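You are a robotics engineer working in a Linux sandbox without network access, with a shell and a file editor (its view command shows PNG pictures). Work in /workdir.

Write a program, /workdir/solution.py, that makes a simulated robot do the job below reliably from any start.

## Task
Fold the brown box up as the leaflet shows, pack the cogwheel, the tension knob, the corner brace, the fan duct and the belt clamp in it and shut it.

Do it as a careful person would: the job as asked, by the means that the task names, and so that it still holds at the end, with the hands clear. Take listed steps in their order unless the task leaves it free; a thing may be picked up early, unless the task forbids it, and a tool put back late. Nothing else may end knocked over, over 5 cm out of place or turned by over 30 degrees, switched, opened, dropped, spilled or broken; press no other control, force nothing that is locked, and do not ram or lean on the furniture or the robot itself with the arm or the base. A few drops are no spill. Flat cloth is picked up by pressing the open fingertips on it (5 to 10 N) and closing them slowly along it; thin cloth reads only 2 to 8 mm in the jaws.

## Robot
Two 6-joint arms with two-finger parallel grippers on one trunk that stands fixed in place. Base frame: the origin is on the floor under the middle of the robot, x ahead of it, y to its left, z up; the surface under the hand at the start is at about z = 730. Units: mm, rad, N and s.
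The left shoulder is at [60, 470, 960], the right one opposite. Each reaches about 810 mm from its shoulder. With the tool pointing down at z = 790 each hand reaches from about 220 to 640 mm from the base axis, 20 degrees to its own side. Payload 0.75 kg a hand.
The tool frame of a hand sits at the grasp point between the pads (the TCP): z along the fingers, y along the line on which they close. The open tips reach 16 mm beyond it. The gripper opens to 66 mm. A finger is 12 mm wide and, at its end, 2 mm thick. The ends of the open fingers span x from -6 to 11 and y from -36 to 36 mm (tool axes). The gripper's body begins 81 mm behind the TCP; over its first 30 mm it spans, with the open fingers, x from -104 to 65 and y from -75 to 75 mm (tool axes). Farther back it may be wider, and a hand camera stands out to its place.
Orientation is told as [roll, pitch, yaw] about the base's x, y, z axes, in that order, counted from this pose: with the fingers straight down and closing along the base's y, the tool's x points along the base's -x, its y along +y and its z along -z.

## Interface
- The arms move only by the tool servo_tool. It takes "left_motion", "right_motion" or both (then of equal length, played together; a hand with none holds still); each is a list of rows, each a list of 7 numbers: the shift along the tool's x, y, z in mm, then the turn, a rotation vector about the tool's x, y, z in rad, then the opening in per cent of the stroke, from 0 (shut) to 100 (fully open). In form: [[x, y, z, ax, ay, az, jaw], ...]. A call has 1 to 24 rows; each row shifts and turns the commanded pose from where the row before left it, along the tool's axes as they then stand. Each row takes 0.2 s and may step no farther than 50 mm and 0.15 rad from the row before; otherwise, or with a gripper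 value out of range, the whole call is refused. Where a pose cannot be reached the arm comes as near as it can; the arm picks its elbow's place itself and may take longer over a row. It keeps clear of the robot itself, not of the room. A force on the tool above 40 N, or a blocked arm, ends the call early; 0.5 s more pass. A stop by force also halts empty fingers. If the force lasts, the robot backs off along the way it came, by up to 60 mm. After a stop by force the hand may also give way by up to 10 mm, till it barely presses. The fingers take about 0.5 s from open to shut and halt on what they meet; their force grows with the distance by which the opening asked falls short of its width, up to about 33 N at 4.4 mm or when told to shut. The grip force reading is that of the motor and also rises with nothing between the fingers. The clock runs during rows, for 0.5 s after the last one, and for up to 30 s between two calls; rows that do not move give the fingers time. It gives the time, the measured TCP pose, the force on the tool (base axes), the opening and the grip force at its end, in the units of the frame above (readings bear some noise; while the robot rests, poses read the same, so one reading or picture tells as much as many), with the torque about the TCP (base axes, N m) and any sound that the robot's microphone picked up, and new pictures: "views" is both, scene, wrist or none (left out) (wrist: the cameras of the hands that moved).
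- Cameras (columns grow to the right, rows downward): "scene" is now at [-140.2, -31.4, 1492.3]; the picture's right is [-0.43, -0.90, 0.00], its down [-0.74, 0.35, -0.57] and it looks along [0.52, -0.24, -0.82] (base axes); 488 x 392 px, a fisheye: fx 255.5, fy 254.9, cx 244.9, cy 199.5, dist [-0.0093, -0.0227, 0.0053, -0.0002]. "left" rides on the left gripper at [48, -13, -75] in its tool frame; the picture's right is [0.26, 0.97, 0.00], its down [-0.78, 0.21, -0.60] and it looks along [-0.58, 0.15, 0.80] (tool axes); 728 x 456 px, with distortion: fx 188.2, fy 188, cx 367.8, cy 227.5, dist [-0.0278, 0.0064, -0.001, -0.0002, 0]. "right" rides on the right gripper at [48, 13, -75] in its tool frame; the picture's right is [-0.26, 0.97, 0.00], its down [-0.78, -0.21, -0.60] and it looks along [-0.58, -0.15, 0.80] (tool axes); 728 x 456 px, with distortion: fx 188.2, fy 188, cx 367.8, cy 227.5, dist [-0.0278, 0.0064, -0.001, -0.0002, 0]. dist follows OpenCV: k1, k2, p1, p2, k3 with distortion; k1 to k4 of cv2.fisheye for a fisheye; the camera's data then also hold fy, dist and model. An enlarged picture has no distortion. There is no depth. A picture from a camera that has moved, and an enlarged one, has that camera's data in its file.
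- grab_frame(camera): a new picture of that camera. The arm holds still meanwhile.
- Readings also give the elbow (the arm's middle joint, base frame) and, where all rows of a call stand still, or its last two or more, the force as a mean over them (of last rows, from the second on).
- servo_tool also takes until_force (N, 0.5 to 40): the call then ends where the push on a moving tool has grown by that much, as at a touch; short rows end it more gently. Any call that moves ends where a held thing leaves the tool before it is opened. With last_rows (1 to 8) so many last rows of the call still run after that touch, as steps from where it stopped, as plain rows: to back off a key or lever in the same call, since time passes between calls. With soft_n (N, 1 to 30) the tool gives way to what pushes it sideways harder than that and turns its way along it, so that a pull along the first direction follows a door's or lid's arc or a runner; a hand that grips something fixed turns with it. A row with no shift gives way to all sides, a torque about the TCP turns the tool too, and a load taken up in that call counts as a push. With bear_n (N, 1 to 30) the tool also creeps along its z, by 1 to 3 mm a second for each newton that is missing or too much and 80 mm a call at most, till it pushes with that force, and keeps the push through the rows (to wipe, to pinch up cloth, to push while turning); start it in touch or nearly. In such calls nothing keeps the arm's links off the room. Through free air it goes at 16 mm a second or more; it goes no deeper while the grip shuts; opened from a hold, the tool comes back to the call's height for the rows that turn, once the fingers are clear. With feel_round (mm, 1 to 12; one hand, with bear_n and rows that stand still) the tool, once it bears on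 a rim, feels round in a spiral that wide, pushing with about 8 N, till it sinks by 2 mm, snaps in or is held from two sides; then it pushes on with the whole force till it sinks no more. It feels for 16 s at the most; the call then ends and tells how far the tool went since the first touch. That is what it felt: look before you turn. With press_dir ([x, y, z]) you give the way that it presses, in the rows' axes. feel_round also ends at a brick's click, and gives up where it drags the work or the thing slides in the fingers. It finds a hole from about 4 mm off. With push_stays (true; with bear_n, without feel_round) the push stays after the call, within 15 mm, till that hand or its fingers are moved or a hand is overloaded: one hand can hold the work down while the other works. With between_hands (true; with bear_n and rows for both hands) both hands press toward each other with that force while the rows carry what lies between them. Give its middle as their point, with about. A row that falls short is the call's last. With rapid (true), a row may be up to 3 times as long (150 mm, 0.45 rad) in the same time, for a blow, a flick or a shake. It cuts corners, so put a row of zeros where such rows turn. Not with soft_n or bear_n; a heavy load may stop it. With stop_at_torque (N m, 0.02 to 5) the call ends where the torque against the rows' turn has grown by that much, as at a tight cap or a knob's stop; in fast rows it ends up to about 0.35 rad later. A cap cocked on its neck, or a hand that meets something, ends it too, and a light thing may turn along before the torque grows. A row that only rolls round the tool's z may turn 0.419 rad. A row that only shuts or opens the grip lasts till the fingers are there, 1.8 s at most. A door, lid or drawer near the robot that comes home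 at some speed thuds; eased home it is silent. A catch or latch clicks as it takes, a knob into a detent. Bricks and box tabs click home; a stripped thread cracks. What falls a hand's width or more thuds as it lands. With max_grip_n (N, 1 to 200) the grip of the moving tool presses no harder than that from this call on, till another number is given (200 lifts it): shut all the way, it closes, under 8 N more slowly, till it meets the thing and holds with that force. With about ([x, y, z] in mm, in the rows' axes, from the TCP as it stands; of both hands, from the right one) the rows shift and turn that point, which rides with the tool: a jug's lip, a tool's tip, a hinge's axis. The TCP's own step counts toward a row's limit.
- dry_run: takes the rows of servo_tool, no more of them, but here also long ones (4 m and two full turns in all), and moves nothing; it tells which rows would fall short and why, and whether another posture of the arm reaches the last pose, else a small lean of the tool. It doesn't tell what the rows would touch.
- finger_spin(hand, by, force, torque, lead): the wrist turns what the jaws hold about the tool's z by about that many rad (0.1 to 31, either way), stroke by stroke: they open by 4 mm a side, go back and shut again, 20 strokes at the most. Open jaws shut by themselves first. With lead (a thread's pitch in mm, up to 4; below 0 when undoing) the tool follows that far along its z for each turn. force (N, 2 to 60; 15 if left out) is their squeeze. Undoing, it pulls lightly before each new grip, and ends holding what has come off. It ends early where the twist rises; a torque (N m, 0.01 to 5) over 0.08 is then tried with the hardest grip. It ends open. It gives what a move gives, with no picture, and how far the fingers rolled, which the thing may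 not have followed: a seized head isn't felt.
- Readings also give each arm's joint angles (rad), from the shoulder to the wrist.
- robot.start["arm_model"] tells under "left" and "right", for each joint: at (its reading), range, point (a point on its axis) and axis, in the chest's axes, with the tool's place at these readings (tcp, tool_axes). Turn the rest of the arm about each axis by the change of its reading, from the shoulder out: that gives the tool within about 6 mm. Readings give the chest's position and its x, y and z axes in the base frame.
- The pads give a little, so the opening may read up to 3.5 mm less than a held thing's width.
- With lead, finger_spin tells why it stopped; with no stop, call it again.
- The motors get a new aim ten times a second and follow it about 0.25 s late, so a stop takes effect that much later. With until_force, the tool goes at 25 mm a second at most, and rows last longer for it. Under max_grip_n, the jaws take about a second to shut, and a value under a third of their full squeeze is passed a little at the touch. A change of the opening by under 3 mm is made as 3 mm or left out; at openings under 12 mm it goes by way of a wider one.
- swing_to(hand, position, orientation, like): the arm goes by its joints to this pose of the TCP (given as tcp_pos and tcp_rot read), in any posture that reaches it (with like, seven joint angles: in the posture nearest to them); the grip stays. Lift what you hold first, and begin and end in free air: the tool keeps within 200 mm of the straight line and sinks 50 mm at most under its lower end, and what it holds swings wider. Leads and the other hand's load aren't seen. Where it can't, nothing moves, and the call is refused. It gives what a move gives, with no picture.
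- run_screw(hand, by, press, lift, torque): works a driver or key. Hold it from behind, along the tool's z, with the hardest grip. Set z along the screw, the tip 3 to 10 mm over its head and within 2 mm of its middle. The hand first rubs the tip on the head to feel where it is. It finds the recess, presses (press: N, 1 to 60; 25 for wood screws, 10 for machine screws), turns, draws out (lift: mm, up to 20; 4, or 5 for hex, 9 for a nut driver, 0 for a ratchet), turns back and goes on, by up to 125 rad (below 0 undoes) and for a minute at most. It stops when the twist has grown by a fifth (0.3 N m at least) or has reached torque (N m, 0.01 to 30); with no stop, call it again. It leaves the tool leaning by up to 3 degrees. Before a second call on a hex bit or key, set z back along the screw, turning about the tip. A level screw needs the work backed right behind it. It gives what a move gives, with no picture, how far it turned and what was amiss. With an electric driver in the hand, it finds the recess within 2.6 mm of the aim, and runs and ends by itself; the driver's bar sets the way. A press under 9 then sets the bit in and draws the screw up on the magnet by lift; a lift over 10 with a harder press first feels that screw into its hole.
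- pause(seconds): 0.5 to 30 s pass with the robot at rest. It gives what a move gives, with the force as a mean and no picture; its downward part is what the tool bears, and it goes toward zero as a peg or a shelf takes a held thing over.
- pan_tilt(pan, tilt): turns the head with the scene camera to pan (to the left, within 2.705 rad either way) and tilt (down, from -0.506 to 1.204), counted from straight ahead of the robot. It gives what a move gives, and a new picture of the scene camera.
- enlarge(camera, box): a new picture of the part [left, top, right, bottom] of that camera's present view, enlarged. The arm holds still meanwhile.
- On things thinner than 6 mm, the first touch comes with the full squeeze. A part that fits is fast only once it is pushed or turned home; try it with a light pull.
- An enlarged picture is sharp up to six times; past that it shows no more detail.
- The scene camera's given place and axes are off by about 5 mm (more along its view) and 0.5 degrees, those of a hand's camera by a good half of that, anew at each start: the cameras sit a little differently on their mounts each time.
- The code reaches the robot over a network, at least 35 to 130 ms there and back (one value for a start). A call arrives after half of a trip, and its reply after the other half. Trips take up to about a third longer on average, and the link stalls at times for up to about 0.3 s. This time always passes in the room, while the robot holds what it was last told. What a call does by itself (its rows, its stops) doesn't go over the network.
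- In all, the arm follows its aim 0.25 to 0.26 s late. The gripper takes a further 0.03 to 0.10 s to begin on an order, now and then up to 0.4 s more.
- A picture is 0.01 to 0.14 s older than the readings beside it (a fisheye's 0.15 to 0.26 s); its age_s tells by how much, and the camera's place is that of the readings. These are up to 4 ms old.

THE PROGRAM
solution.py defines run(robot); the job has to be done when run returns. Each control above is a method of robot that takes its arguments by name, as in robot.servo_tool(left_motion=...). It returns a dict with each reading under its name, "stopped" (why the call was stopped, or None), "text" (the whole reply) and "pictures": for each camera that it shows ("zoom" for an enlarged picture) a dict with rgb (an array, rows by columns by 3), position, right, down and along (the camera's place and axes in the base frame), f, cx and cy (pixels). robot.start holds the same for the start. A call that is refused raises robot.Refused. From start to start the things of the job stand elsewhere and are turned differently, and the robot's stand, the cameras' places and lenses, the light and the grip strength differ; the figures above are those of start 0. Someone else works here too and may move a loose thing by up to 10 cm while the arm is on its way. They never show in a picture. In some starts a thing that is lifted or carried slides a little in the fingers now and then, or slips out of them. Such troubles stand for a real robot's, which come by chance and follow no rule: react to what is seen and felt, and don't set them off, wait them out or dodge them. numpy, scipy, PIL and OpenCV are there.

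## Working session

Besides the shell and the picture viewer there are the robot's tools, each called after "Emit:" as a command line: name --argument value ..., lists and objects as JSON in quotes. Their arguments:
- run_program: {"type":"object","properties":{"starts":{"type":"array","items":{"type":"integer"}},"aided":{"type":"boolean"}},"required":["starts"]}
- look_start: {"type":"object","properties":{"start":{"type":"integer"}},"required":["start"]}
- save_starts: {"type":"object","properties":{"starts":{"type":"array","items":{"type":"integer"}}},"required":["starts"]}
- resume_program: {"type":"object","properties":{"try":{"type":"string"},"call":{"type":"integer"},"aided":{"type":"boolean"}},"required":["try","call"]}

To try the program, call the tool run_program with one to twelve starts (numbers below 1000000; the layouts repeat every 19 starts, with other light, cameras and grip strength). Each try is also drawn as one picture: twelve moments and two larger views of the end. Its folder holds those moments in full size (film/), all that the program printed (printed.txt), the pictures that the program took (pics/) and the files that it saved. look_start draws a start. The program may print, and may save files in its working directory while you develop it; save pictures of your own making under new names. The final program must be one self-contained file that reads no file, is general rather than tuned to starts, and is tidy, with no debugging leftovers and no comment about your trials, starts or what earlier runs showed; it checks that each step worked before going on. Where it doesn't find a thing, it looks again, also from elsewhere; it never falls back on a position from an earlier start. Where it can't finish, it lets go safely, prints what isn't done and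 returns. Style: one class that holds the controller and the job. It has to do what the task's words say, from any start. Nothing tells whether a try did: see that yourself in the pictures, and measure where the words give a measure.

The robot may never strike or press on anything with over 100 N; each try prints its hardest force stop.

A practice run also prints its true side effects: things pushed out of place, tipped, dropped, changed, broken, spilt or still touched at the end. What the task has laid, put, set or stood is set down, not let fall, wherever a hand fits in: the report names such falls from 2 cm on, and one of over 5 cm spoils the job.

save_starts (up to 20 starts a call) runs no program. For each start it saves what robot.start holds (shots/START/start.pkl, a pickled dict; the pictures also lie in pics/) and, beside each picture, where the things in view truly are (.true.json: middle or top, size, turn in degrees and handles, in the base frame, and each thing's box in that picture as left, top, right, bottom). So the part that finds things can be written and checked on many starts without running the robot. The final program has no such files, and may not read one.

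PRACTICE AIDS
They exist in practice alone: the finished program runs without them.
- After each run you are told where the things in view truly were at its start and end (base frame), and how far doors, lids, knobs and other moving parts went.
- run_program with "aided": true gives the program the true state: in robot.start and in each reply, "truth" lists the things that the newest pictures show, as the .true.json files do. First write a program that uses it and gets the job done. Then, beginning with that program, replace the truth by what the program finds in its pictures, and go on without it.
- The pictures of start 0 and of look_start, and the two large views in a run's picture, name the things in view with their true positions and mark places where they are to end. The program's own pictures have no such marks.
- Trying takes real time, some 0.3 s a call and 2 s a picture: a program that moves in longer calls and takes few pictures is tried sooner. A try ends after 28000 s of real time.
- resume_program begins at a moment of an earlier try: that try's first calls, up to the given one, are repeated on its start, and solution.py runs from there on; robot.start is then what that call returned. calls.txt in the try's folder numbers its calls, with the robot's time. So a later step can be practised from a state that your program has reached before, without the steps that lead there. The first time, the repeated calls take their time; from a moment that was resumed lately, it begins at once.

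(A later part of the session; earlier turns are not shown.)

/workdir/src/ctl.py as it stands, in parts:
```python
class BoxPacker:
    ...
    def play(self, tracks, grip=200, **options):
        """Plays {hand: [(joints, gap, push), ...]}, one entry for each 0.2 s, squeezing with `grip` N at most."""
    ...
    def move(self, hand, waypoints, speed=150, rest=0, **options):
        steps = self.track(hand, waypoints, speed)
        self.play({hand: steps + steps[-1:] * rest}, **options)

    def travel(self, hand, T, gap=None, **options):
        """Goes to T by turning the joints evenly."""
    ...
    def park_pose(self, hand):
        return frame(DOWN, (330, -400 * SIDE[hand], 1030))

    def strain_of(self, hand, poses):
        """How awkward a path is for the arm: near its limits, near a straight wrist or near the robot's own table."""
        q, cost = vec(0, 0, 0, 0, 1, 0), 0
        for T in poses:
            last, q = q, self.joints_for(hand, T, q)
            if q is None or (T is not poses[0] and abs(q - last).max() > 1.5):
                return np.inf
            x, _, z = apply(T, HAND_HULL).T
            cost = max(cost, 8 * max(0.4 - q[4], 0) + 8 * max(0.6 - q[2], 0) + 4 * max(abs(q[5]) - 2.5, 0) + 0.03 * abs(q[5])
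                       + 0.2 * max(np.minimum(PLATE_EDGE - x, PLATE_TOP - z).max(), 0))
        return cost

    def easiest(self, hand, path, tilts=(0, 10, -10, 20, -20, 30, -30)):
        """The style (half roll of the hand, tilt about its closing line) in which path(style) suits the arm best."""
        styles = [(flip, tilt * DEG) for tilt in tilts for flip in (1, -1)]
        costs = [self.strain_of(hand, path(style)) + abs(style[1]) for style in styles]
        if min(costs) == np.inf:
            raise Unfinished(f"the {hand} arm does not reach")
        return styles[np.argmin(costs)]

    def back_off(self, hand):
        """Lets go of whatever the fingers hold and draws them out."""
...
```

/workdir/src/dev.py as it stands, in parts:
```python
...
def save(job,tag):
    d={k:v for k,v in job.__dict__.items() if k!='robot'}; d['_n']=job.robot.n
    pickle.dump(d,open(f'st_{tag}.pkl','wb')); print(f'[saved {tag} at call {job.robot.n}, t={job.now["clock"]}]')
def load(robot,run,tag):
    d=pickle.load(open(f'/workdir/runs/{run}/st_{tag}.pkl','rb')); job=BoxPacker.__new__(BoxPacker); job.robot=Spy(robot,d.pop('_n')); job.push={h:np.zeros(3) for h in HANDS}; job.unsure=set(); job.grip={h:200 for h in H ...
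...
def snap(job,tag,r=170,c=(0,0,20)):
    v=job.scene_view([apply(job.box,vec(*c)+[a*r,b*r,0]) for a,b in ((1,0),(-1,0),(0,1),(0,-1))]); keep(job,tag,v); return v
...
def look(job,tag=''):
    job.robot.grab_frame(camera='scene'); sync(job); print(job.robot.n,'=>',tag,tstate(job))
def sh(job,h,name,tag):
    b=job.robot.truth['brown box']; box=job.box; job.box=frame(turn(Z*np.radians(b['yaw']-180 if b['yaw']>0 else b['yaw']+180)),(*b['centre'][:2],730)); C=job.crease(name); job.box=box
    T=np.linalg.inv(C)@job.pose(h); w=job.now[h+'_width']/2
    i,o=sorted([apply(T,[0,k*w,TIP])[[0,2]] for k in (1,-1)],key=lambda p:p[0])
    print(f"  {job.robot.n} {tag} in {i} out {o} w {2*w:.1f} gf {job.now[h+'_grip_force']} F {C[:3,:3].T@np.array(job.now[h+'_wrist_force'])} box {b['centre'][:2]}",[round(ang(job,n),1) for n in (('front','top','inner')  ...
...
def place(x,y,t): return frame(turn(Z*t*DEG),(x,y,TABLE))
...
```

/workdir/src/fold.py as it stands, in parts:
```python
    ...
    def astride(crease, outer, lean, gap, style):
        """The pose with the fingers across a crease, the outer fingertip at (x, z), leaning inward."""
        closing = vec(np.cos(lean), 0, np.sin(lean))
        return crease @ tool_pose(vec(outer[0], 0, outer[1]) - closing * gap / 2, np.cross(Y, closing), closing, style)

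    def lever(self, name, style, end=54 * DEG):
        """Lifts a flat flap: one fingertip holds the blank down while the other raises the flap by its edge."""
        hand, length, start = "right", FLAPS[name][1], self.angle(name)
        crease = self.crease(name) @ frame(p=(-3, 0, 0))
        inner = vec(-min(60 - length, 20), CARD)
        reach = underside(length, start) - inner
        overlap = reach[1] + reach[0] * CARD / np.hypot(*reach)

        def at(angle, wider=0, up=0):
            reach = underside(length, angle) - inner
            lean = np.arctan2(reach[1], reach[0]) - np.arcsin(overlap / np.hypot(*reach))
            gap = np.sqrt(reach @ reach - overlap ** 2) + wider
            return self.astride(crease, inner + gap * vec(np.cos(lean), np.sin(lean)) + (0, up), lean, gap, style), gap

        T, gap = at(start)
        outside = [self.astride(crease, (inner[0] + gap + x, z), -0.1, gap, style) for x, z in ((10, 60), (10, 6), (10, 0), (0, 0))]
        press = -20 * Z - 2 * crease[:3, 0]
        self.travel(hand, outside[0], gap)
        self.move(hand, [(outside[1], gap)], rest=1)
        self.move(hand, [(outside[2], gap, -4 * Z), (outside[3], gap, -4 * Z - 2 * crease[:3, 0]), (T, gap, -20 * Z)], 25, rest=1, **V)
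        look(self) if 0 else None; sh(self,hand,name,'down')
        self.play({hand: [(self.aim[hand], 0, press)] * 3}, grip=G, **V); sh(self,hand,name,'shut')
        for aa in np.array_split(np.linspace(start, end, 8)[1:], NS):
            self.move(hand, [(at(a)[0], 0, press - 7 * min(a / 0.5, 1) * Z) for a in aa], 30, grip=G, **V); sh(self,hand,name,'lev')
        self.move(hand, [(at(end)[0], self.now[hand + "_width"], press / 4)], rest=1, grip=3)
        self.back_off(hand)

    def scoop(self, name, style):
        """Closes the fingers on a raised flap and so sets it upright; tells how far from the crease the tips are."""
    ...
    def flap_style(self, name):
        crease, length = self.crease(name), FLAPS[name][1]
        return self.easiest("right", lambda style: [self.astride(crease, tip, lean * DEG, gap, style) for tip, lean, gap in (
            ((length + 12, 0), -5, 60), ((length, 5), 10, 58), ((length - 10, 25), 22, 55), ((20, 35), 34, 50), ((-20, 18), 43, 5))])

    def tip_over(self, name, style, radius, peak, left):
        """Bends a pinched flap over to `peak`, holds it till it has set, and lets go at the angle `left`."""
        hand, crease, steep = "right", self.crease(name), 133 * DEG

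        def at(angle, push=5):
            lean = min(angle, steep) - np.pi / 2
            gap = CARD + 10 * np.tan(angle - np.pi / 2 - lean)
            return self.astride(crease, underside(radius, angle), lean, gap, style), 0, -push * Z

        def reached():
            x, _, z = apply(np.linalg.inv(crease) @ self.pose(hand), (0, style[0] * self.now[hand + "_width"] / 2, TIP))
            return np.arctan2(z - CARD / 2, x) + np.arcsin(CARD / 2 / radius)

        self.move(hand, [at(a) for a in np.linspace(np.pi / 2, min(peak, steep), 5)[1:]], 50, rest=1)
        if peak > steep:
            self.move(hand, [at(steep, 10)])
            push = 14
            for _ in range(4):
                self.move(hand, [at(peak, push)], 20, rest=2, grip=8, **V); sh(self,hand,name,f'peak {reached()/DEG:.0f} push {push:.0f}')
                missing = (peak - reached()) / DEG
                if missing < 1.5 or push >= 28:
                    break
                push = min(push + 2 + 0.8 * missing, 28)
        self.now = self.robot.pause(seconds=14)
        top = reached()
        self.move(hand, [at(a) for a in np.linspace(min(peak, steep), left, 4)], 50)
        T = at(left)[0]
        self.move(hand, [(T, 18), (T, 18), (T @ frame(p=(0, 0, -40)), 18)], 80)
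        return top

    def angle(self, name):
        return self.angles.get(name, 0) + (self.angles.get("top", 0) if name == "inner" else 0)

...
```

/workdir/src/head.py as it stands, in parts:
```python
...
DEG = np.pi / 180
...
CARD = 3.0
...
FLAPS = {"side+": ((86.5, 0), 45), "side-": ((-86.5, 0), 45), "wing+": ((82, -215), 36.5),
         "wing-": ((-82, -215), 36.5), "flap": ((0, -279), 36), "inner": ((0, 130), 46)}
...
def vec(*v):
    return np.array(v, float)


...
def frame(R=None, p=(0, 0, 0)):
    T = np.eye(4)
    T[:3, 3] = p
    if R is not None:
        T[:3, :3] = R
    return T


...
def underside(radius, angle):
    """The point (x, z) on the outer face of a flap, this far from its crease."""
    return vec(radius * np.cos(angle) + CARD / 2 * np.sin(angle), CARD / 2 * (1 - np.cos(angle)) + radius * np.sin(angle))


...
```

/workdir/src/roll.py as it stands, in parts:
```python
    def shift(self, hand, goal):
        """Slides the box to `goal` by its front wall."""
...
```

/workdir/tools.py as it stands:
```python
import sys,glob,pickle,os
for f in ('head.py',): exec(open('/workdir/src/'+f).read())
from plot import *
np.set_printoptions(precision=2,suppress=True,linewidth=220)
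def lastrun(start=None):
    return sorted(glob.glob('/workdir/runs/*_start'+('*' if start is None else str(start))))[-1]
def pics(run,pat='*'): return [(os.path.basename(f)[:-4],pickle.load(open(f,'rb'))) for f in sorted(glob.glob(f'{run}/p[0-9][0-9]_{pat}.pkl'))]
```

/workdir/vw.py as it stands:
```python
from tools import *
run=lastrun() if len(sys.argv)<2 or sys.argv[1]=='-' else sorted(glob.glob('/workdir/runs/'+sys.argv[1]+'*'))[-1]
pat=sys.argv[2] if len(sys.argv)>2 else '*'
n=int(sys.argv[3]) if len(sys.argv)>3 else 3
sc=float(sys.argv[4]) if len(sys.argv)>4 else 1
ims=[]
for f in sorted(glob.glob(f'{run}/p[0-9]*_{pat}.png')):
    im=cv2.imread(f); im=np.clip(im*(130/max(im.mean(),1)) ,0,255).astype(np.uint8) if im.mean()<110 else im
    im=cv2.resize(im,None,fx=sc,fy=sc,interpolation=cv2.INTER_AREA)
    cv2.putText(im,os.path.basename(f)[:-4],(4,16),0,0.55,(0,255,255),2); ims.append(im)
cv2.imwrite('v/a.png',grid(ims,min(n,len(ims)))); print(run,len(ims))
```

View /workdir/v/a.png

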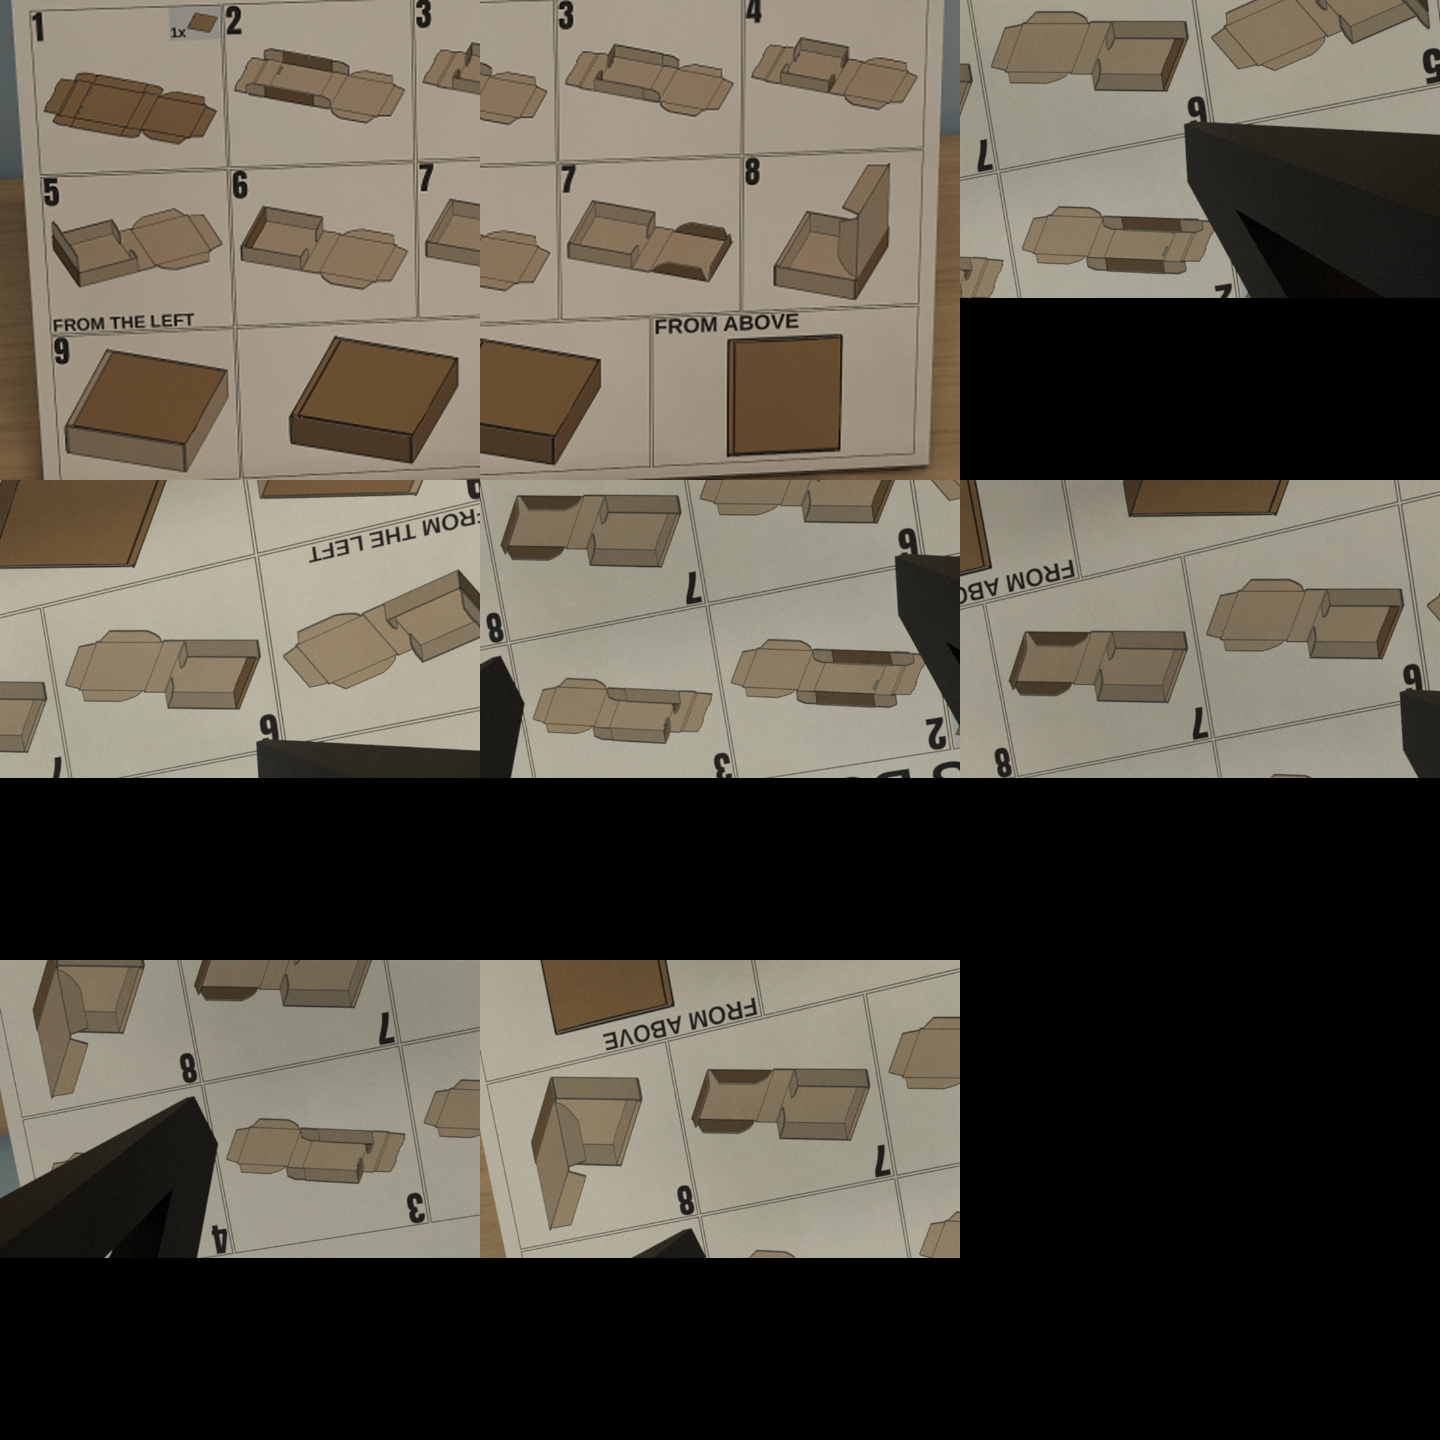

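```bash
cd /workdir
python3 - <<'E'
s=open('src/fold.py').read()
s=s.replace("""            lean = np.arctan2(reach[1], reach[0]) - np.arcsin(overlap / np.hypot(*reach))
""","""            lean = np.arctan2(reach[1], reach[0]) - np.arcsin(overlap / np.hypot(*reach)) - np.interp(angle, (0.2, 0.5), (0.012, 0))
""")
open('src/fold.py','w').write(s)
E
cat > src/x16.py <<'E'
NS=1; G=12
def run(robot):
    job=load(robot,'042_start18','shifted'); look(job); h='right'
    job.shift(h,place(388,-160,0)); job.travel(h,job.park_pose(h)); look(job,'shift')
    for n,peak in (('wing+',150),('wing-',150),('flap',156)):
        style=job.flap_style(n); print(n,style)
        for k in range(3):
            job.lever(n,style); look(job,'lever')
            if job.angle(n)>12*DEG: break
        r=job.scoop(n,style); look(job,'scoop'); job.tip_over(n,style,r,peak*DEG,95*DEG); look(job,'set'); snap(job,n,r=200,c=(0,-120,20)); save(job,n)
E
./mk.sh 900 head.py ctl.py see.py fold.py roll.py dev.py x16.py
```

```text
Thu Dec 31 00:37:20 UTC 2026
```

Emit:
resume_program --try "042_start18" --call 171 --aided true

```text
start 18: the program crashed; ended at 468 s after 29 calls; force stops 0; side effects: spares box left dust is still touched; picture: runs/044_start18/film.png
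truly, at the start (base frame, mm): brown box middle [404.0, -144.0, 731.0], turned 170.0 degrees; cogwheel middle [613.0, 172.0, 738.0], turned -156.0 degrees; brown box inside top [404.0, -146.0, 733.0], turned 170.0 degrees; tension knob middle [462.0, 131.0, 738.0], turned 95.0 degrees; corner brace middle [564.0, 105.0, 739.0], turned -170.0 degrees; fan duct middle [473.0, 245.0, 738.0], turned 7.0 degrees; belt clamp middle [398.0, 122.0, 738.0], turned 79.0 degrees; brown box right side middle [297.0, -125.0, 731.0], turned to -0.0 degrees (shut 90.0, open 0.0); top bearing middle [375.0, 360.0, 735.0], turned -90.0 degrees; bed spacer middle [440.0, 375.0, 738.0], turned -90.0 degrees; hand knob middle [315.0, 360.0, 739.0], turned -90.0 degrees; brown box right front ear middle [316.0, -20.0, 731.0], turned to -0.0 degrees (shut 90.0, open 0.0); brown box front wall middle [423.0, -42.0, 731.0], turned to -0.0 degrees (shut 90.0, open 0.0); brown box right back ear middle [278.0, -227.0, 731.0], turned to 0.0 degrees (shut 90.0, open 0.0); brown box wall top middle [427.0, -16.0, 731.0], turned to -0.0 degrees (shut 90.0, open 0.0); brown box back wall middle [386.0, -247.0, 731.0], turned to -0.0 degrees (shut 90.0, open 0.0)
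truly, at the end (base frame, mm): brown box middle [346.0, -141.0, 732.0], turned 171.0 degrees; cogwheel middle [613.0, 172.0, 738.0], turned -156.0 degrees; brown box inside top [346.0, -142.0, 733.0], turned 171.0 degrees; tension knob middle [462.0, 131.0, 738.0], turned 95.0 degrees; corner brace middle [564.0, 105.0, 739.0], turned -170.0 degrees; fan duct middle [473.0, 245.0, 738.0], turned 7.0 degrees; belt clamp middle [398.0, 122.0, 738.0], turned 79.0 degrees; brown box left lid wing middle [412.0, -359.0, 739.0], turned to 25.5 degrees (shut 90.0, open 0.0); brown box lid middle [316.0, -342.0, 731.0], turned to 0.0 degrees (shut 90.0, open 0.0); brown box lid flap middle [302.0, -435.0, 732.0], turned to 0.1 degrees (shut 90.0, open 0.0); brown box back wall middle [331.0, -244.0, 732.0], turned to -0.0 degrees (shut 90.0, open 0.0); brown box right lid wing middle [217.0, -330.0, 732.0], turned to 0.4 degrees (shut 90.0, open 0.0); brown box left side middle [432.0, -154.0, 754.0], turned to 89.4 degrees (shut 90.0, open 0.0); brown box right side middle [260.0, -128.0, 754.0], turned to 89.4 degrees (shut 90.0, open 0.0); hand knob middle [315.0, 360.0, 739.0], turned -90.0 degrees; control board middle [495.0, -645.0, 742.0], turned -90.0 degrees
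truly, parts that move: brown box right side turns from 90 (shut) to 0 (open) degrees: -0 at the start, -0 to 89.4 on the way, 89.4 at the end; brown box right front ear turns from 90 (shut) to 0 (open) degrees: -0 at the start, -0 to -0 on the way, -0 at the end; brown box front wall turns from 90 (shut) to 0 (open) degrees: -0 at the start, -0 to 89.5 on the way, 89.3 at the end; brown box right back ear turns from 90 (shut) to 0 (open) degrees: 0 at the start, 0 to 84.1 on the way, 84.1 at the end; brown box wall top turns from 90 (shut) to 0 (open) degrees: -0 at the start, -0 to 91 on the way, 89.8 at the end; brown box back wall turns from 90 (shut) to 0 (open) degrees: -0 at the start, -0.1 to -0 on the way, -0 at the end; brown box lid flap turns from 90 (shut) to 0 (open) degrees: 0 at the start, 0 to 0.1 on the way, 0.1 at the end; brown box right lid wing turns from 90 (shut) to 0 (open) degrees: 0.4 at the start, 0.4 to 0.4 on the way, 0.4 at the end
172 =>  box [337.0, -126.0, 732.0] 9.0 tilt 0 | 
178 => shift box [384.0, -158.0, 732.0] 0.0 tilt 0 | back ear-=84
wing+ (-1, -0.3490658503988659)
  181 down in [-18.6   4.9] out [37.5  2.1] w 56.2 gf 0.1 F [10.8  3.4 19.9] box [384.0, -158.0] [0.6]
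  182 shut in [-14.8   4.8] out [36.9  2.4] w 51.8 gf 10.0 F [11.8 -0.3 15.2] box [383.0, -158.0] [0.6]
  183 lev in [-13.9   5. ] out [-13.9   5. ] w 0.0 gf 18.4 F [-1.3  2.  19.7] box [384.0, -158.0] [4.1]
186 => lever box [384.0, -158.0, 732.0] 0.0 tilt 0 | wing+=4 back ear+=86 back ear-=84 side+=89
  189 down in [-17.8   5. ] out [38.   2.3] w 55.9 gf 0.1 F [11.2  2.8 18.6] box [384.0, -158.0] [4.1]
  190 shut in [-14.1   4.9] out [37.   2.4] w 51.1 gf 8.4 F [15.4  3.1 16. ] box [383.0, -158.0] [4.2]
  191 lev in [-14.1   5.1] out [25. 27.] w 44.8 gf 10.5 F [17.5  1.7 21.8] box [381.0, -157.0] [45.5]
194 => lever box [378.0, -156.0, 732.0] -1.0 tilt 0 | wing+=19 back ear+=86 back ear-=84 side+=89
  197 scoop in [16.6 20.8] out [27.  20.7] w 10.4 gf 14.8 F [12.2  3.9 -0.9] box [364.0, -152.0] [46.4]
198 => scoop box [364.0, -152.0, 731.0] -3.0 tilt 0 | wing+=46 back ear+=86 back ear-=84 side+=89
   !! 200 servo_tool stopped in row 1 (right hand): the held thing left the tool; the commanded pose is now the measured one
Traceback (most recent call last):
  File "solution.py", line 837, in run
    r=job.scoop(n,style); look(job,'scoop'); job.tip_over(n,style,r,peak*DEG,95*DEG); look(job,'set'); snap(job,n,r=200,c=(0,-120,20)); save(job,n)
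                                             ~~~~~~~~~~~~^^^^^^^^^^^^^^^^^^^^^^^^^^^
  File "solution.py", line 659, in tip_over
    self.move(hand, [at(steep, 10)])
    ~~~~~~~~~^^^^^^^^^^^^^^^^^^^^^^^
  File "solution.py", line 347, in move
    self.play({hand: steps + steps[-1:] * rest}, **options)
    ~~~~~~~~~^^^^^^^^^^^^^^^^^^^^^^^^^^^^^^^^^^^^^^^^^^^^^^
  File "solution.py", line 323, in play
    raise Stopped(self.now["stopped"] or "out of reach")
<run_path>.Stopped: stopped in row 1 (right hand): the held thing left the tool; the commanded pose is now the measured one
```

```bash
cd /workdir
python3 - <<'E'
s=open('src/fold.py').read()
a=s.index("    def lever("); b=s.index("    def tip_over(")
s=s[:a]+'''    def lever(self, name, most=75 * DEG):
        """Raises a low flap: one fingertip holds the blank down while the other lifts the flap by its edge."""
        hand, length, start = "right", FLAPS[name][1], self.angle(name)
        crease = self.crease(name) @ frame(p=(-3, 0, 0))
        inner = vec(-min(60 - length, 20), CARD)
        reach = underside(length, start) - inner
        overlap = reach[1] + reach[0] * CARD / np.hypot(*reach)

        def lean(angle):
            reach = underside(length, angle) - inner
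            return np.arctan2(reach[1], reach[0]) - np.arcsin(overlap / np.hypot(*reach))

        def at(angle, style):
            gap = np.sqrt(((underside(length, angle) - inner) ** 2).sum() - overlap ** 2)
            return self.astride(crease, inner + gap * vec(np.cos(lean(angle)), np.sin(lean(angle))), lean(angle), gap, style), gap

        end = max(a for a in np.linspace(start, most, 60) if lean(a) < 32 * DEG)
        style = self.easiest(hand, lambda style: [frame(p=12 * crease[:3, 0]) @ at(start, style)[0]]
                             + [at(a, style)[0] for a in np.linspace(start, end, 3)], wrist=0.2); print('style',style,end/DEG)
        T, gap = at(start, style)
        outside = [self.astride(crease, (inner[0] + gap + x, z), -0.1, gap, style) for x, z in ((10, 60), (10, 6), (10, 0), (0, 0))]
        press = -P * Z - 2 * crease[:3, 0]
        self.travel(hand, outside[0], gap)
        self.move(hand, [(outside[1], gap)], rest=1)
        self.move(hand, [(outside[2], gap, -4 * Z), (outside[3], gap, -4 * Z - 2 * crease[:3, 0]), (T, gap, -P * Z)], 25, rest=1, **V)
        sh(self,hand,name,'down')
        self.play({hand: [(self.aim[hand], 0, press)] * 3}, grip=G, **V); sh(self,hand,name,'shut')
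        for aa in np.array_split(np.linspace(start, end, 8)[1:], NS):
            self.move(hand, [(at(a, style)[0], 0, press - (28 - P) * min(a / 0.5, 1) * Z) for a in aa], 30, grip=G, **V); sh(self,hand,name,'lev')
        self.now = self.robot.pause(seconds=5)
        self.move(hand, [(at(end, style)[0], self.now[hand + "_width"], press / 4)], rest=1, grip=3)
        self.back_off(hand)

    def scoop(self, name, style):
        """Closes the fingers on a raised flap and so sets it upright; tells how far from the crease the tips are."""
        hand, length, start, crease = "right", FLAPS[name][1], self.angle(name), self.crease(name)
        bite = min(underside(length, start)[1] - 4.5, 16)

        def at(angle, before=0, beyond=0):
            edge = underside(length, angle)
            height = edge[1] - bite
            inner = (height - CARD / 2) / np.tan(angle) - CARD / 2 / np.sin(angle)
            gap = max(edge[0] - inner, CARD) + before + beyond
            return self.astride(crease, (max(edge[0], inner + CARD) + beyond, height), 0, gap, style), gap

        T, gap = at(start, 9, 7)
        self.travel(hand, frame(p=(0, 0, 55)) @ T, gap)
        self.move(hand, [(T, gap)], 80, rest=1)
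        self.move(hand, [(at(a)[0], max(at(a)[1] - 6, 0), -np.interp(a / DEG, (40, 60), (0, 4)) * Z)
                         for a in np.linspace(start, np.pi / 2, 8)], 25, rest=2, **V); sh(self,hand,name,'scoop')
        return length - bite

    def flap_style(self, name):
        crease, length = self.crease(name), FLAPS[name][1]
        return self.easiest("right", lambda style: [self.astride(crease, tip, lean * DEG, gap, style) for tip, lean, gap in (
            ((length + 3, 5), 0, 50), ((2, 22), 0, 3), ((-10, 20), 22, 3), ((-18, 15), 43, 5))])

'''+s[b:]
open('src/fold.py','w').write(s)
s=open('src/ctl.py').read()
s=s.replace("def strain_of(self, hand, poses):","def strain_of(self, hand, poses, wrist=0.4):").replace("8 * max(0.4 - q[4], 0)","8 * max(wrist - q[4], 0)")
s=s.replace("def easiest(self, hand, path, tilts=(0, 10, -10, 20, -20, 30, -30)):","def easiest(self, hand, path, tilts=(0, 10, -10, 20, -20, 30, -30), wrist=0.4):").replace("self.strain_of(hand, path(style))","self.strain_of(hand, path(style), wrist)")
open('src/ctl.py','w').write(s)
E
cat > src/x16.py <<'E'
NS=1; G=13; P=25
def run(robot):
    job=load(robot,'042_start18','shifted'); look(job); h='right'
    job.shift(h,place(392,-160,0)); job.travel(h,job.park_pose(h)); look(job,'shift')
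    for n,peak in (('wing+',150),('wing-',150),('flap',156)):
        for k in range(4):
            job.lever(n); look(job,'lever')
            if job.angle(n)>27*DEG: break
        style=job.flap_style(n); print(n,style)
        r=job.scoop(n,style); look(job,'scoop'); job.tip_over(n,style,r,peak*DEG,95*DEG); look(job,'set'); snap(job,n,r=200,c=(0,-120,20)); save(job,n)
        if n=='wing+': job.shift(h,place(392,-160,0)); job.travel(h,job.park_pose(h)); look(job,'shift')
E
./mk.sh 900 head.py ctl.py see.py fold.py roll.py dev.py x16.py
```

```text
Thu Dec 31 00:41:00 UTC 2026
```

Emit:
resume_program --try "042_start18" --call 171 --aided true

```text
start 18: the program crashed; ended at 523 s after 47 calls; force stops 1, the hardest at 40 N; side effects: none; picture: runs/045_start18/film.png
truly, at the start (base frame, mm): brown box middle [404.0, -144.0, 731.0], turned 170.0 degrees; cogwheel middle [613.0, 172.0, 738.0], turned -156.0 degrees; brown box inside top [404.0, -146.0, 733.0], turned 170.0 degrees; tension knob middle [462.0, 131.0, 738.0], turned 95.0 degrees; corner brace middle [564.0, 105.0, 739.0], turned -170.0 degrees; fan duct middle [473.0, 245.0, 738.0], turned 7.0 degrees; belt clamp middle [398.0, 122.0, 738.0], turned 79.0 degrees; brown box right side middle [297.0, -125.0, 731.0], turned to -0.0 degrees (shut 90.0, open 0.0); top bearing middle [375.0, 360.0, 735.0], turned -90.0 degrees; bed spacer middle [440.0, 375.0, 738.0], turned -90.0 degrees; hand knob middle [315.0, 360.0, 739.0], turned -90.0 degrees; brown box right front ear middle [316.0, -20.0, 731.0], turned to -0.0 degrees (shut 90.0, open 0.0); brown box front wall middle [423.0, -42.0, 731.0], turned to -0.0 degrees (shut 90.0, open 0.0); brown box right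 back ear middle [278.0, -227.0, 731.0], turned to 0.0 degrees (shut 90.0, open 0.0); brown box wall top middle [427.0, -16.0, 731.0], turned to -0.0 degrees (shut 90.0, open 0.0); brown box back wall middle [386.0, -247.0, 731.0], turned to -0.0 degrees (shut 90.0, open 0.0)
truly, at the end (base frame, mm): brown box middle [387.0, -158.0, 732.0], turned 179.0 degrees; cogwheel middle [613.0, 172.0, 738.0], turned -156.0 degrees; brown box inside top [387.0, -160.0, 733.0], turned 179.0 degrees; tension knob middle [462.0, 131.0, 738.0], turned 95.0 degrees; corner brace middle [564.0, 105.0, 739.0], turned -170.0 degrees; fan duct middle [473.0, 245.0, 738.0], turned 7.0 degrees; belt clamp middle [398.0, 122.0, 738.0], turned 79.0 degrees; brown box right lid wing middle [285.0, -363.0, 732.0], turned to 0.4 degrees (shut 90.0, open 0.0); brown box lid middle [384.0, -362.0, 731.0], turned to 0.0 degrees (shut 90.0, open 0.0); brown box lid flap middle [383.0, -456.0, 732.0], turned to 0.5 degrees (shut 90.0, open 0.0); brown box right back ear middle [325.0, -238.0, 754.0], turned to 84.1 degrees (shut 90.0, open 0.0); brown box back wall middle [386.0, -263.0, 731.0], turned to -0.0 degrees (shut 90.0, open 0.0); brown box left lid wing middle [466.0, -366.0, 749.0], turned to 88.7 degrees (shut 90.0, open 0.0); brown box left back ear middle [447.0, -239.0, 754.0], turned to 86.3 degrees (shut 90.0, open 0.0); brown box right side middle [301.0, -157.0, 754.0], turned to 89.4 degrees (shut 90.0, open 0.0); brown box left side middle [474.0, -160.0, 754.0], turned to 89.4 degrees (shut 90.0, open 0.0)
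truly, parts that move: brown box right side turns from 90 (shut) to 0 (open) degrees: -0 at the start, -0 to 89.4 on the way, 89.4 at the end; brown box right front ear turns from 90 (shut) to 0 (open) degrees: -0 at the start, -0 to 89.6 on the way, 89.6 at the end; brown box front wall turns from 90 (shut) to 0 (open) degrees: -0 at the start, -0 to 89.5 on the way, 89.3 at the end; brown box right back ear turns from 90 (shut) to 0 (open) degrees: 0 at the start, 0 to 84.1 on the way, 84.1 at the end; brown box wall top turns from 90 (shut) to 0 (open) degrees: -0 at the start, -0 to 90.9 on the way, 88.9 at the end; brown box back wall turns from 90 (shut) to 0 (open) degrees: -0 at the start, -0.1 to 0.2 on the way, -0 at the end; brown box lid flap turns from 90 (shut) to 0 (open) degrees: 0 at the start, 0 to 0.6 on the way, 0.5 at the end; brown box right lid wing turns from 90 (shut) to 0 (open) degrees: 0.4 at the start, 0.4 to 0.4 on the way, 0.4 at the end
 box [382.0, -158.0, 732.0] -1.0 tilt 0 | wing+=20 back ear+=86 back ear-=84 side+=89
style (-1, -0.17453292519943295) 75.0
  190 down in [-18.6   3.4] out [35.7  1. ] w 54.4 gf 0.8 F [15.1  4.1 25.2] box [382.0, -158.0] [20.5]
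  191 shut in [-18.    3.8] out [34.8  1.6] w 52.9 gf 13.4 F [12.1  1.9 23.3] box [382.0, -158.0] [20.7]
  192 lev in [-16.9   4.8] out [17.6 25.5] w 40.3 gf 13.0 F [17.7 -3.5 20.1] box [382.0, -158.0] [73.8]
196 => lever box [371.0, -155.0, 732.0] -3.0 tilt 0 | wing+=61 back ear+=86 back ear-=84 side+=89
wing+ (-1, -0.17453292519943295)
  199 scoop in [ 0.  18.1] out [ 1.9 18.1] w 1.9 gf 23.1 F [11.6  4.2 -5.4] box [373.0, -153.0] [88.3]
200 => scoop box [373.0, -153.0, 732.0] -4.0 tilt 0 | wing+=88 back ear+=86 back ear-=84 side+=89
  203 peak 148 push 14 in [-14.8  11.2] out [-12.6  13.2] w 3.0 gf 9.5 F [ 5.7 -1.4 15. ] box [366.0, -149.0] [137.4]
  204 peak 153 push 18 in [-17.1   8.9] out [-13.8  11.9] w 4.4 gf 9.2 F [ 7.3 -0.6 12.9] box [366.0, -149.0] [142.6]
208 => set box [370.0, -153.0, 731.0] -4.0 tilt 0 | wing+=89 back ear+=86 back ear-=84 side+=89
[saved wing+ at call 209, t=503.9]
215 => shift box [387.0, -158.0, 732.0] -1.0 tilt 0 | wing+=89
style (1, 0.0) 53.505084745762716
   !! 218 servo_tool stopped in row 6 (right hand): the force on the tool passed its limit at 40 N (the readings are from after the stop); the commanded pose is now the measured one
Traceback (most recent call last):
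  File "solution.py", line 839, in run
    job.lever(n); look(job,'lever')
    ~~~~~~~~~^^^
  File "solution.py", line 616, in lever
    self.move(hand, [(outside[2], gap, -4 * Z), (outside[3], gap, -4 * Z - 2 * crease[:3, 0]), (T, gap, -P * Z)], 25, rest=1, **V)
    ~~~~~~~~~^^^^^^^^^^^^^^^^^^^^^^^^^^^^^^^^^^^^^^^^^^^^^^^^^^^^^^^^^^^^^^^^^^^^^^^^^^^^^^^^^^^^^^^^^^^^^^^^^^^^^^^^^^^^^^^^^^^^^
  File "solution.py", line 347, in move
    self.play({hand: steps + steps[-1:] * rest}, **options)
    ~~~~~~~~~^^^^^^^^^^^^^^^^^^^^^^^^^^^^^^^^^^^^^^^^^^^^^^
  File "solution.py", line 323, in play
    raise Stopped(self.now["stopped"] or "out of reach")
<run_path>.Stopped: stopped in row 6 (right hand): the force on the tool passed its limit at 40 N (the readings are from after the stop); the commanded pose is now the measured one
```

```bash
cd /workdir && ./pr | head -12; tail -5 runs/045_start18/calls.txt | cut -c1-600; python3 vw.py - '*' 1 1
```

```text
172 =>  box [337.0, -126.0, 732.0] 9.0 tilt 0 | 
178 => shift box [388.0, -158.0, 732.0] 0.0 tilt 0 | back ear-=84
style (-1, -0.17453292519943295) 53.562711864406786
  181 down in [-18.8   3.8] out [37.8  1.6] w 56.6 gf 0.2 F [16.7  5.3 26.6] box [388.0, -158.0] [0.6]
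  182 shut in [-18.5   3.5] out [36.2  1.2] w 54.8 gf 14.1 F [10.7  2.  23.1] box [388.0, -158.0] [0.6]
  183 lev in [-8.8  4.4] out [-8.8  4.4] w 0.0 gf 18.4 F [-4.3  1.7 20.8] box [382.0, -157.0] [20.5]
187 => lever box [382.0, -158.0, 732.0] -1.0 tilt 0 | wing+=20 back ear+=86 back ear-=84 side+=89
style (-1, -0.17453292519943295) 75.0
  190 down in [-18.6   3.4] out [35.7  1. ] w 54.4 gf 0.8 F [15.1  4.1 25.2] box [382.0, -158.0] [20.5]
  191 shut in [-18.    3.8] out [34.8  1.6] w 52.9 gf 13.4 F [12.1  1.9 23.3] box [382.0, -158.0] [20.7]
  192 lev in [-16.9   4.8] out [17.6 25.5] w 40.3 gf 13.0 F [17.7 -3.5 20.1] box [382.0, -158.0] [73.8]
196 => lever box [371.0, -155.0, 732.0] -3.0 tilt 0 | wing+=61 back ear+=86 back ear-=84 side+=89
214 516.3 s servo_tool
215 516.5 s grab_frame
216 519.7 s servo_tool
217 520.9 s servo_tool
218 522.8 s servo_tool
/workdir/runs/045_start18 1
```

View /workdir/v/a.png

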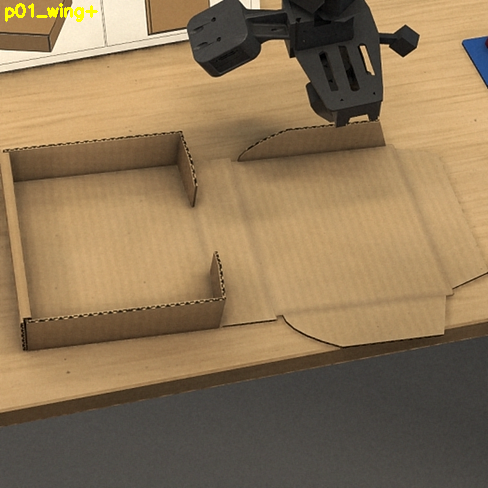

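```bash
cd /workdir
python3 - <<'E'
s=open('src/fold.py').read()
s=s.replace("""        press = -P * Z - 2 * crease[:3, 0]
""","")
s=s.replace("""(T, gap, -P * Z)], 25, rest=1, **V)
        sh(self,hand,name,'down')
""","""(T, gap, -15 * Z)], 25, rest=2, **V)
        sh(self,hand,name,'down')
        press = -(15 + np.clip(P - self.now[hand + "_wrist_force"][2], 0, 12)) * Z - 2 * crease[:3, 0]
        self.move(hand, [(T, gap, press)], **V); sh(self,hand,name,f'press {press}')
""").replace("press - (28 - P) * min(a / 0.5, 1) * Z","press - 3 * min(a / 0.5, 1) * Z")
open('src/fold.py','w').write(s)
E
cat > src/x16.py <<'E'
NS=1; G=13; P=23
def run(robot):
    job=load(robot,'045_start18','wing+'); look(job); h='right'
    job.shift(h,place(392,-160,0)); job.travel(h,job.park_pose(h)); look(job,'shift')
    for n,peak in (('wing-',150),('flap',156)):
        for k in range(4):
            try: job.lever(n)
            except Stopped: sh(job,h,n,'stop'); job.back_off(h)
            look(job,'lever')
            if job.angle(n)>27*DEG: break
        style=job.flap_style(n); print(n,style)
        r=job.scoop(n,style); look(job,'scoop'); job.tip_over(n,style,r,peak*DEG,95*DEG); look(job,'set'); snap(job,n,r=200,c=(0,-120,20)); save(job,n)
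E
./mk.sh 900 head.py ctl.py see.py fold.py roll.py dev.py x16.py
```

```text
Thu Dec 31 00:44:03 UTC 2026
```

Emit:
resume_program --try "045_start18" --call 209 --aided true

```text
start 18: the program crashed; ended at 655 s after 67 calls; force stops 2, the hardest at 40 N; side effects: spares box flap is still touched; picture: runs/046_start18/film.png
truly, at the start (base frame, mm): brown box middle [404.0, -144.0, 731.0], turned 170.0 degrees; cogwheel middle [613.0, 172.0, 738.0], turned -156.0 degrees; brown box inside top [404.0, -146.0, 733.0], turned 170.0 degrees; tension knob middle [462.0, 131.0, 738.0], turned 95.0 degrees; corner brace middle [564.0, 105.0, 739.0], turned -170.0 degrees; fan duct middle [473.0, 245.0, 738.0], turned 7.0 degrees; belt clamp middle [398.0, 122.0, 738.0], turned 79.0 degrees; brown box right side middle [297.0, -125.0, 731.0], turned to -0.0 degrees (shut 90.0, open 0.0); top bearing middle [375.0, 360.0, 735.0], turned -90.0 degrees; bed spacer middle [440.0, 375.0, 738.0], turned -90.0 degrees; hand knob middle [315.0, 360.0, 739.0], turned -90.0 degrees; brown box right front ear middle [316.0, -20.0, 731.0], turned to -0.0 degrees (shut 90.0, open 0.0); brown box front wall middle [423.0, -42.0, 731.0], turned to -0.0 degrees (shut 90.0, open 0.0); brown box right back ear middle [278.0, -227.0, 731.0], turned to 0.0 degrees (shut 90.0, open 0.0); brown box wall top middle [427.0, -16.0, 731.0], turned to -0.0 degrees (shut 90.0, open 0.0); brown box back wall middle [386.0, -247.0, 731.0], turned to -0.0 degrees (shut 90.0, open 0.0)
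truly, at the end (base frame, mm): brown box middle [410.0, -126.0, 731.0], turned -180.0 degrees; cogwheel middle [613.0, 172.0, 738.0], turned -156.0 degrees; brown box inside top [410.0, -128.0, 733.0], turned -180.0 degrees; tension knob middle [462.0, 131.0, 738.0], turned 95.0 degrees; corner brace middle [564.0, 105.0, 739.0], turned -170.0 degrees; fan duct middle [473.0, 245.0, 738.0], turned 7.0 degrees; belt clamp middle [398.0, 122.0, 738.0], turned 79.0 degrees; brown box lid flap middle [413.0, -409.0, 750.0], turned to 78.1 degrees (shut 90.0, open 0.0); brown box lid middle [412.0, -329.0, 732.0], turned to 0.2 degrees (shut 90.0, open 0.0); brown box left lid wing middle [494.0, -331.0, 749.0], turned to 88.6 degrees (shut 90.0, open 0.0); brown box right lid wing middle [330.0, -333.0, 749.0], turned to 91.7 degrees (shut 90.0, open 0.0); stepper driver middle [385.0, -585.0, 742.0], turned -81.0 degrees; brown box back wall middle [411.0, -230.0, 731.0], turned to 0.0 degrees (shut 90.0, open 0.0); stepper driver middle [325.0, -585.0, 742.0], turned -82.0 degrees; brown box right back ear middle [350.0, -207.0, 754.0], turned to 84.1 degrees (shut 90.0, open 0.0); brown box left back ear middle [472.0, -205.0, 754.0], turned to 86.3 degrees (shut 90.0, open 0.0)
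truly, parts that move: brown box right side turns from 90 (shut) to 0 (open) degrees: -0 at the start, -0 to 89.4 on the way, 89.4 at the end; brown box right front ear turns from 90 (shut) to 0 (open) degrees: -0 at the start, -0 to 89.6 on the way, 89.6 at the end; brown box front wall turns from 90 (shut) to 0 (open) degrees: -0 at the start, -0 to 89.6 on the way, 89.3 at the end; brown box right back ear turns from 90 (shut) to 0 (open) degrees: 0 at the start, 0 to 84.1 on the way, 84.1 at the end; brown box wall top turns from 90 (shut) to 0 (open) degrees: -0 at the start, -0 to 90.9 on the way, 88.9 at the end; brown box back wall turns from 90 (shut) to 0 (open) degrees: -0 at the start, -0.2 to 0.2 on the way, 0 at the end; brown box lid flap turns from 90 (shut) to 0 (open) degrees: 0 at the start, 0 to 120.4 on the way, 78.1 at the end; brown box right lid wing turns from 90 (shut) to 0 (open) degrees: 0.4 at the start, 0.4 to 153.9 on the way, 91.7 at the end
05084755
  256 down in [-17.5   4.2] out [37.5  1.4] w 55.1 gf 0.1 F [ 6.3  1.5 18.1] box [413.0, -160.0] [0.5]
  257 press [ -0.    2.  -19.9] in [-17.4   4.2] out [37.3  1.4] w 54.8 gf 0.0 F [ 8.8  0.3 20.3] box [413.0, -160.0] [0.5]
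  258 shut in [-17.2   4.2] out [36.7  1.4] w 54.0 gf 13.7 F [ 7.8  2.4 20.8] box [413.0, -160.0] [0.5]
  259 lev in [-6.7  4.8] out [28.7 25.8] w 41.1 gf 8.6 F [12.5 -7.2 24.6] box [413.0, -152.0] [41.7]
263 => lever box [411.0, -141.0, 732.0] 1.0 tilt 0 | flap=20 wing+=89 wing-=92 back ear-=84 back ear+=86
style (-1, 0.0) 75.0
  266 down in [-18.    4.4] out [36.3  1.4] w 54.4 gf 1.8 F [ 6.7  3.2 14.3] box [411.0, -141.0] [19.6]
  267 press [ -0.    2.  -23.7] in [-17.2   3.8] out [35.   1.2] w 52.2 gf 0.0 F [ 8.5  5.6 22.8] box [411.0, -141.0] [19.6]
  268 shut in [-17.8   4.1] out [33.5  1.6] w 51.4 gf 11.6 F [ 7.9  0.8 22.2] box [411.0, -141.0] [19.8]
  269 lev in [-14.8   4.5] out [20.4 24.9] w 40.7 gf 11.7 F [ 14.6 -11.3  35.3] box [411.0, -140.0] [70.5]
273 => lever box [411.0, -119.0, 732.0] 1.0 tilt 0 | flap=61 wing-=92 wing+=89 back ear-=84 back ear+=86
flap (-1, 0.0)
   !! 276 servo_tool stopped in row 4 (right hand): the held thing left the tool; the commanded pose is now the measured one
Traceback (most recent call last):
  File "solution.py", line 845, in run
    r=job.scoop(n,style); look(job,'scoop'); job.tip_over(n,style,r,peak*DEG,95*DEG); look(job,'set'); snap(job,n,r=200,c=(0,-120,20)); save(job,n)
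  File "solution.py", line 641, in scoop
    self.move(hand, [(at(a)[0], max(at(a)[1] - 6, 0), -np.interp(a / DEG, (40, 60), (0, 4)) * Z)
    ~~~~~~~~~^^^^^^^^^^^^^^^^^^^^^^^^^^^^^^^^^^^^^^^^^^^^^^^^^^^^^^^^^^^^^^^^^^^^^^^^^^^^^^^^^^^
  File "solution.py", line 347, in move
    self.play({hand: steps + steps[-1:] * rest}, **options)
    ~~~~~~~~~^^^^^^^^^^^^^^^^^^^^^^^^^^^^^^^^^^^^^^^^^^^^^^
  File "solution.py", line 323, in play
    raise Stopped(self.now["stopped"] or "out of reach")
<run_path>.Stopped: stopped in row 4 (right hand): the held thing left the tool; the commanded pose is now the measured one
```

```bash
cd /workdir && ./pr | head -48 | cut -c1-220
```

```text
210 =>  box [370.0, -153.0, 731.0] -4.0 tilt 0 | wing+=89 back ear+=86 back ear-=84 side+=89
216 => shift box [390.0, -159.0, 732.0] -1.0 tilt 0 | wing+=89
style (1, 0.0) 53.505084745762716
   !! 219 servo_tool stopped in row 6 (right hand): the force on the tool passed its limit at 40 N (the readings are from after the stop); the commanded pose is now the measured one
  219 stop in [-20.4   6.9] out [45.3  1.3] w 65.9 gf 0.0 F [-5.9 -1.5  5.8] box [390.0, -159.0] [0.4]
221 => lever box [390.0, -159.0, 732.0] -1.0 tilt 0 | back ear-=84 wing+=89 back ear+=86 side-=89
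style (1, 0.0) 53.505084745762716
  225 down in [-12.3   3.8] out [43.2  1.6] w 55.5 gf 0.1 F [15.6  0.7 19.3] box [390.0, -159.0] [0.4]
  226 press [  2.   -0.  -18.7] in [-13.    4.1] out [42.8  1.6] w 55.9 gf 0.1 F [11.8  0.1 19.1] box [391.0, -160.0] [0.4]
  227 shut in [-13.5   4.2] out [37.2  1.5] w 50.7 gf 10.9 F [ 9.   1.4 20.3] box [391.0, -160.0] [0.4]
  228 lev in [-10.3   4.7] out [28.  27.2] w 44.4 gf 10.5 F [21.   1.  27.7] box [396.0, -160.0] [44.7]
232 => lever box [399.0, -160.0, 732.0] 0.0 tilt 0 | wing-=18 back ear-=84 wing+=89 back ear+=86 side-=89
style (1, 0.0) 73.07457627118644
  235 down in [-16.    3.9] out [37.9  1.5] w 54.0 gf 0.1 F [12.7 -0.4 18.5] box [399.0, -160.0] [18.2]
  236 press [  2.   -0.  -19.5] in [-16.8   3.7] out [36.4  1.5] w 53.3 gf 0.0 F [16.4  0.4 23. ] box [399.0, -160.0] [18.2]
  237 shut in [-16.2   3.8] out [34.4  1.2] w 50.7 gf 11.4 F [ 8.   1.1 23.5] box [400.0, -160.0] [18.2]
   !! 238 servo_tool stopped in row 14 (right hand): the force on the tool passed its limit at 40 N (the readings are from after the stop); the commanded pose is now the measured one
  238 stop in [-17.8   4.7] out [24.2 29.6] w 48.8 gf 0.0 F [-2.1 -0.5 10.9] box [404.0, -160.0] [31.9]
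240 => lever box [406.0, -160.0, 732.0] 0.0 tilt 0 | wing-=32 back ear-=84 wing+=89 back ear+=86 side-=89
wing- (1, 0.17453292519943295)
  244 scoop in [ 5.1 23.8] out [11.  23.8] w 5.9 gf 10.7 F [9.1 2.8 2.2] box [409.0, -159.0] [70.4]
245 => scoop box [409.0, -159.0, 732.0] 1.0 tilt 1 | wing-=70 back ear-=84 wing+=89 back ear+=86 side-=89
  248 peak 154 push 14 in [-22.1   9.6] out [-17.7  13.5] w 5.9 gf 8.2 F [ 8.6  2.  14.9] box [412.0, -159.0] [149.4]
252 => set box [413.0, -160.0, 731.0] 1.0 tilt 0 | wing-=92 back ear-=84 wing+=89 back ear+=86 side-=89
[saved wing- at call 253, t=597.1]
style (-1, 0.0) 53.533898305084755
  256 down in [-17.5   4.2] out [37.5  1.4] w 55.1 gf 0.1 F [ 6.3  1.5 18.1] box [413.0, -160.0] [0.5]
  257 press [ -0.    2.  -19.9] in [-17.4   4.2] out [37.3  1.4] w 54.8 gf 0.0 F [ 8.8  0.3 20.3] box [413.0, -160.0] [0.5]
  258 shut in [-17.2   4.2] out [36.7  1.4] w 54.0 gf 13.7 F [ 7.8  2.4 20.8] box [413.0, -160.0] [0.5]
  259 lev in [-6.7  4.8] out [28.7 25.8] w 41.1 gf 8.6 F [12.5 -7.2 24.6] box [413.0, -152.0] [41.7]
263 => lever box [411.0, -141.0, 732.0] 1.0 tilt 0 | flap=20 wing+=89 wing-=92 back ear-=84 back ear+=86
style (-1, 0.0) 75.0
  266 down in [-18.    4.4] out [36.3  1.4] w 54.4 gf 1.8 F [ 6.7  3.2 14.3] box [411.0, -141.0] [19.6]
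  267 press [ -0.    2.  -23.7] in [-17.2   3.8] out [35.   1.2] w 52.2 gf 0.0 F [ 8.5  5.6 22.8] box [411.0, -141.0] [19.6]
  268 shut in [-17.8   4.1] out [33.5  1.6] w 51.4 gf 11.6 F [ 7.9  0.8 22.2] box [411.0, -141.0] [19.8]
  269 lev in [-14.8   4.5] out [20.4 24.9] w 40.7 gf 11.7 F [ 14.6 -11.3  35.3] box [411.0, -140.0] [70.5]
273 => lever box [411.0, -119.0, 732.0] 1.0 tilt 0 | flap=61 wing-=92 wing+=89 back ear-=84 back ear+=86
flap (-1, 0.0)
   !! 276 servo_tool stopped in row 4 (right hand): the held thing left the tool; the commanded pose is now the measured one
Traceback (most recent call last):
  File "solution.py", line 845, in run
    r=job.scoop(n,style); look(job,'scoop'); job.tip_over(n,style,r,peak*DEG,95*DEG); look(job,'set'); snap(job,n,r=200,c=(0,-120,20)); save(job,n)
  File "solution.py", line 641, in scoop
    self.move(hand, [(at(a)[0], max(at(a)[1] - 6, 0), -np.interp(a / DEG, (40, 60), (0, 4)) * Z)
```

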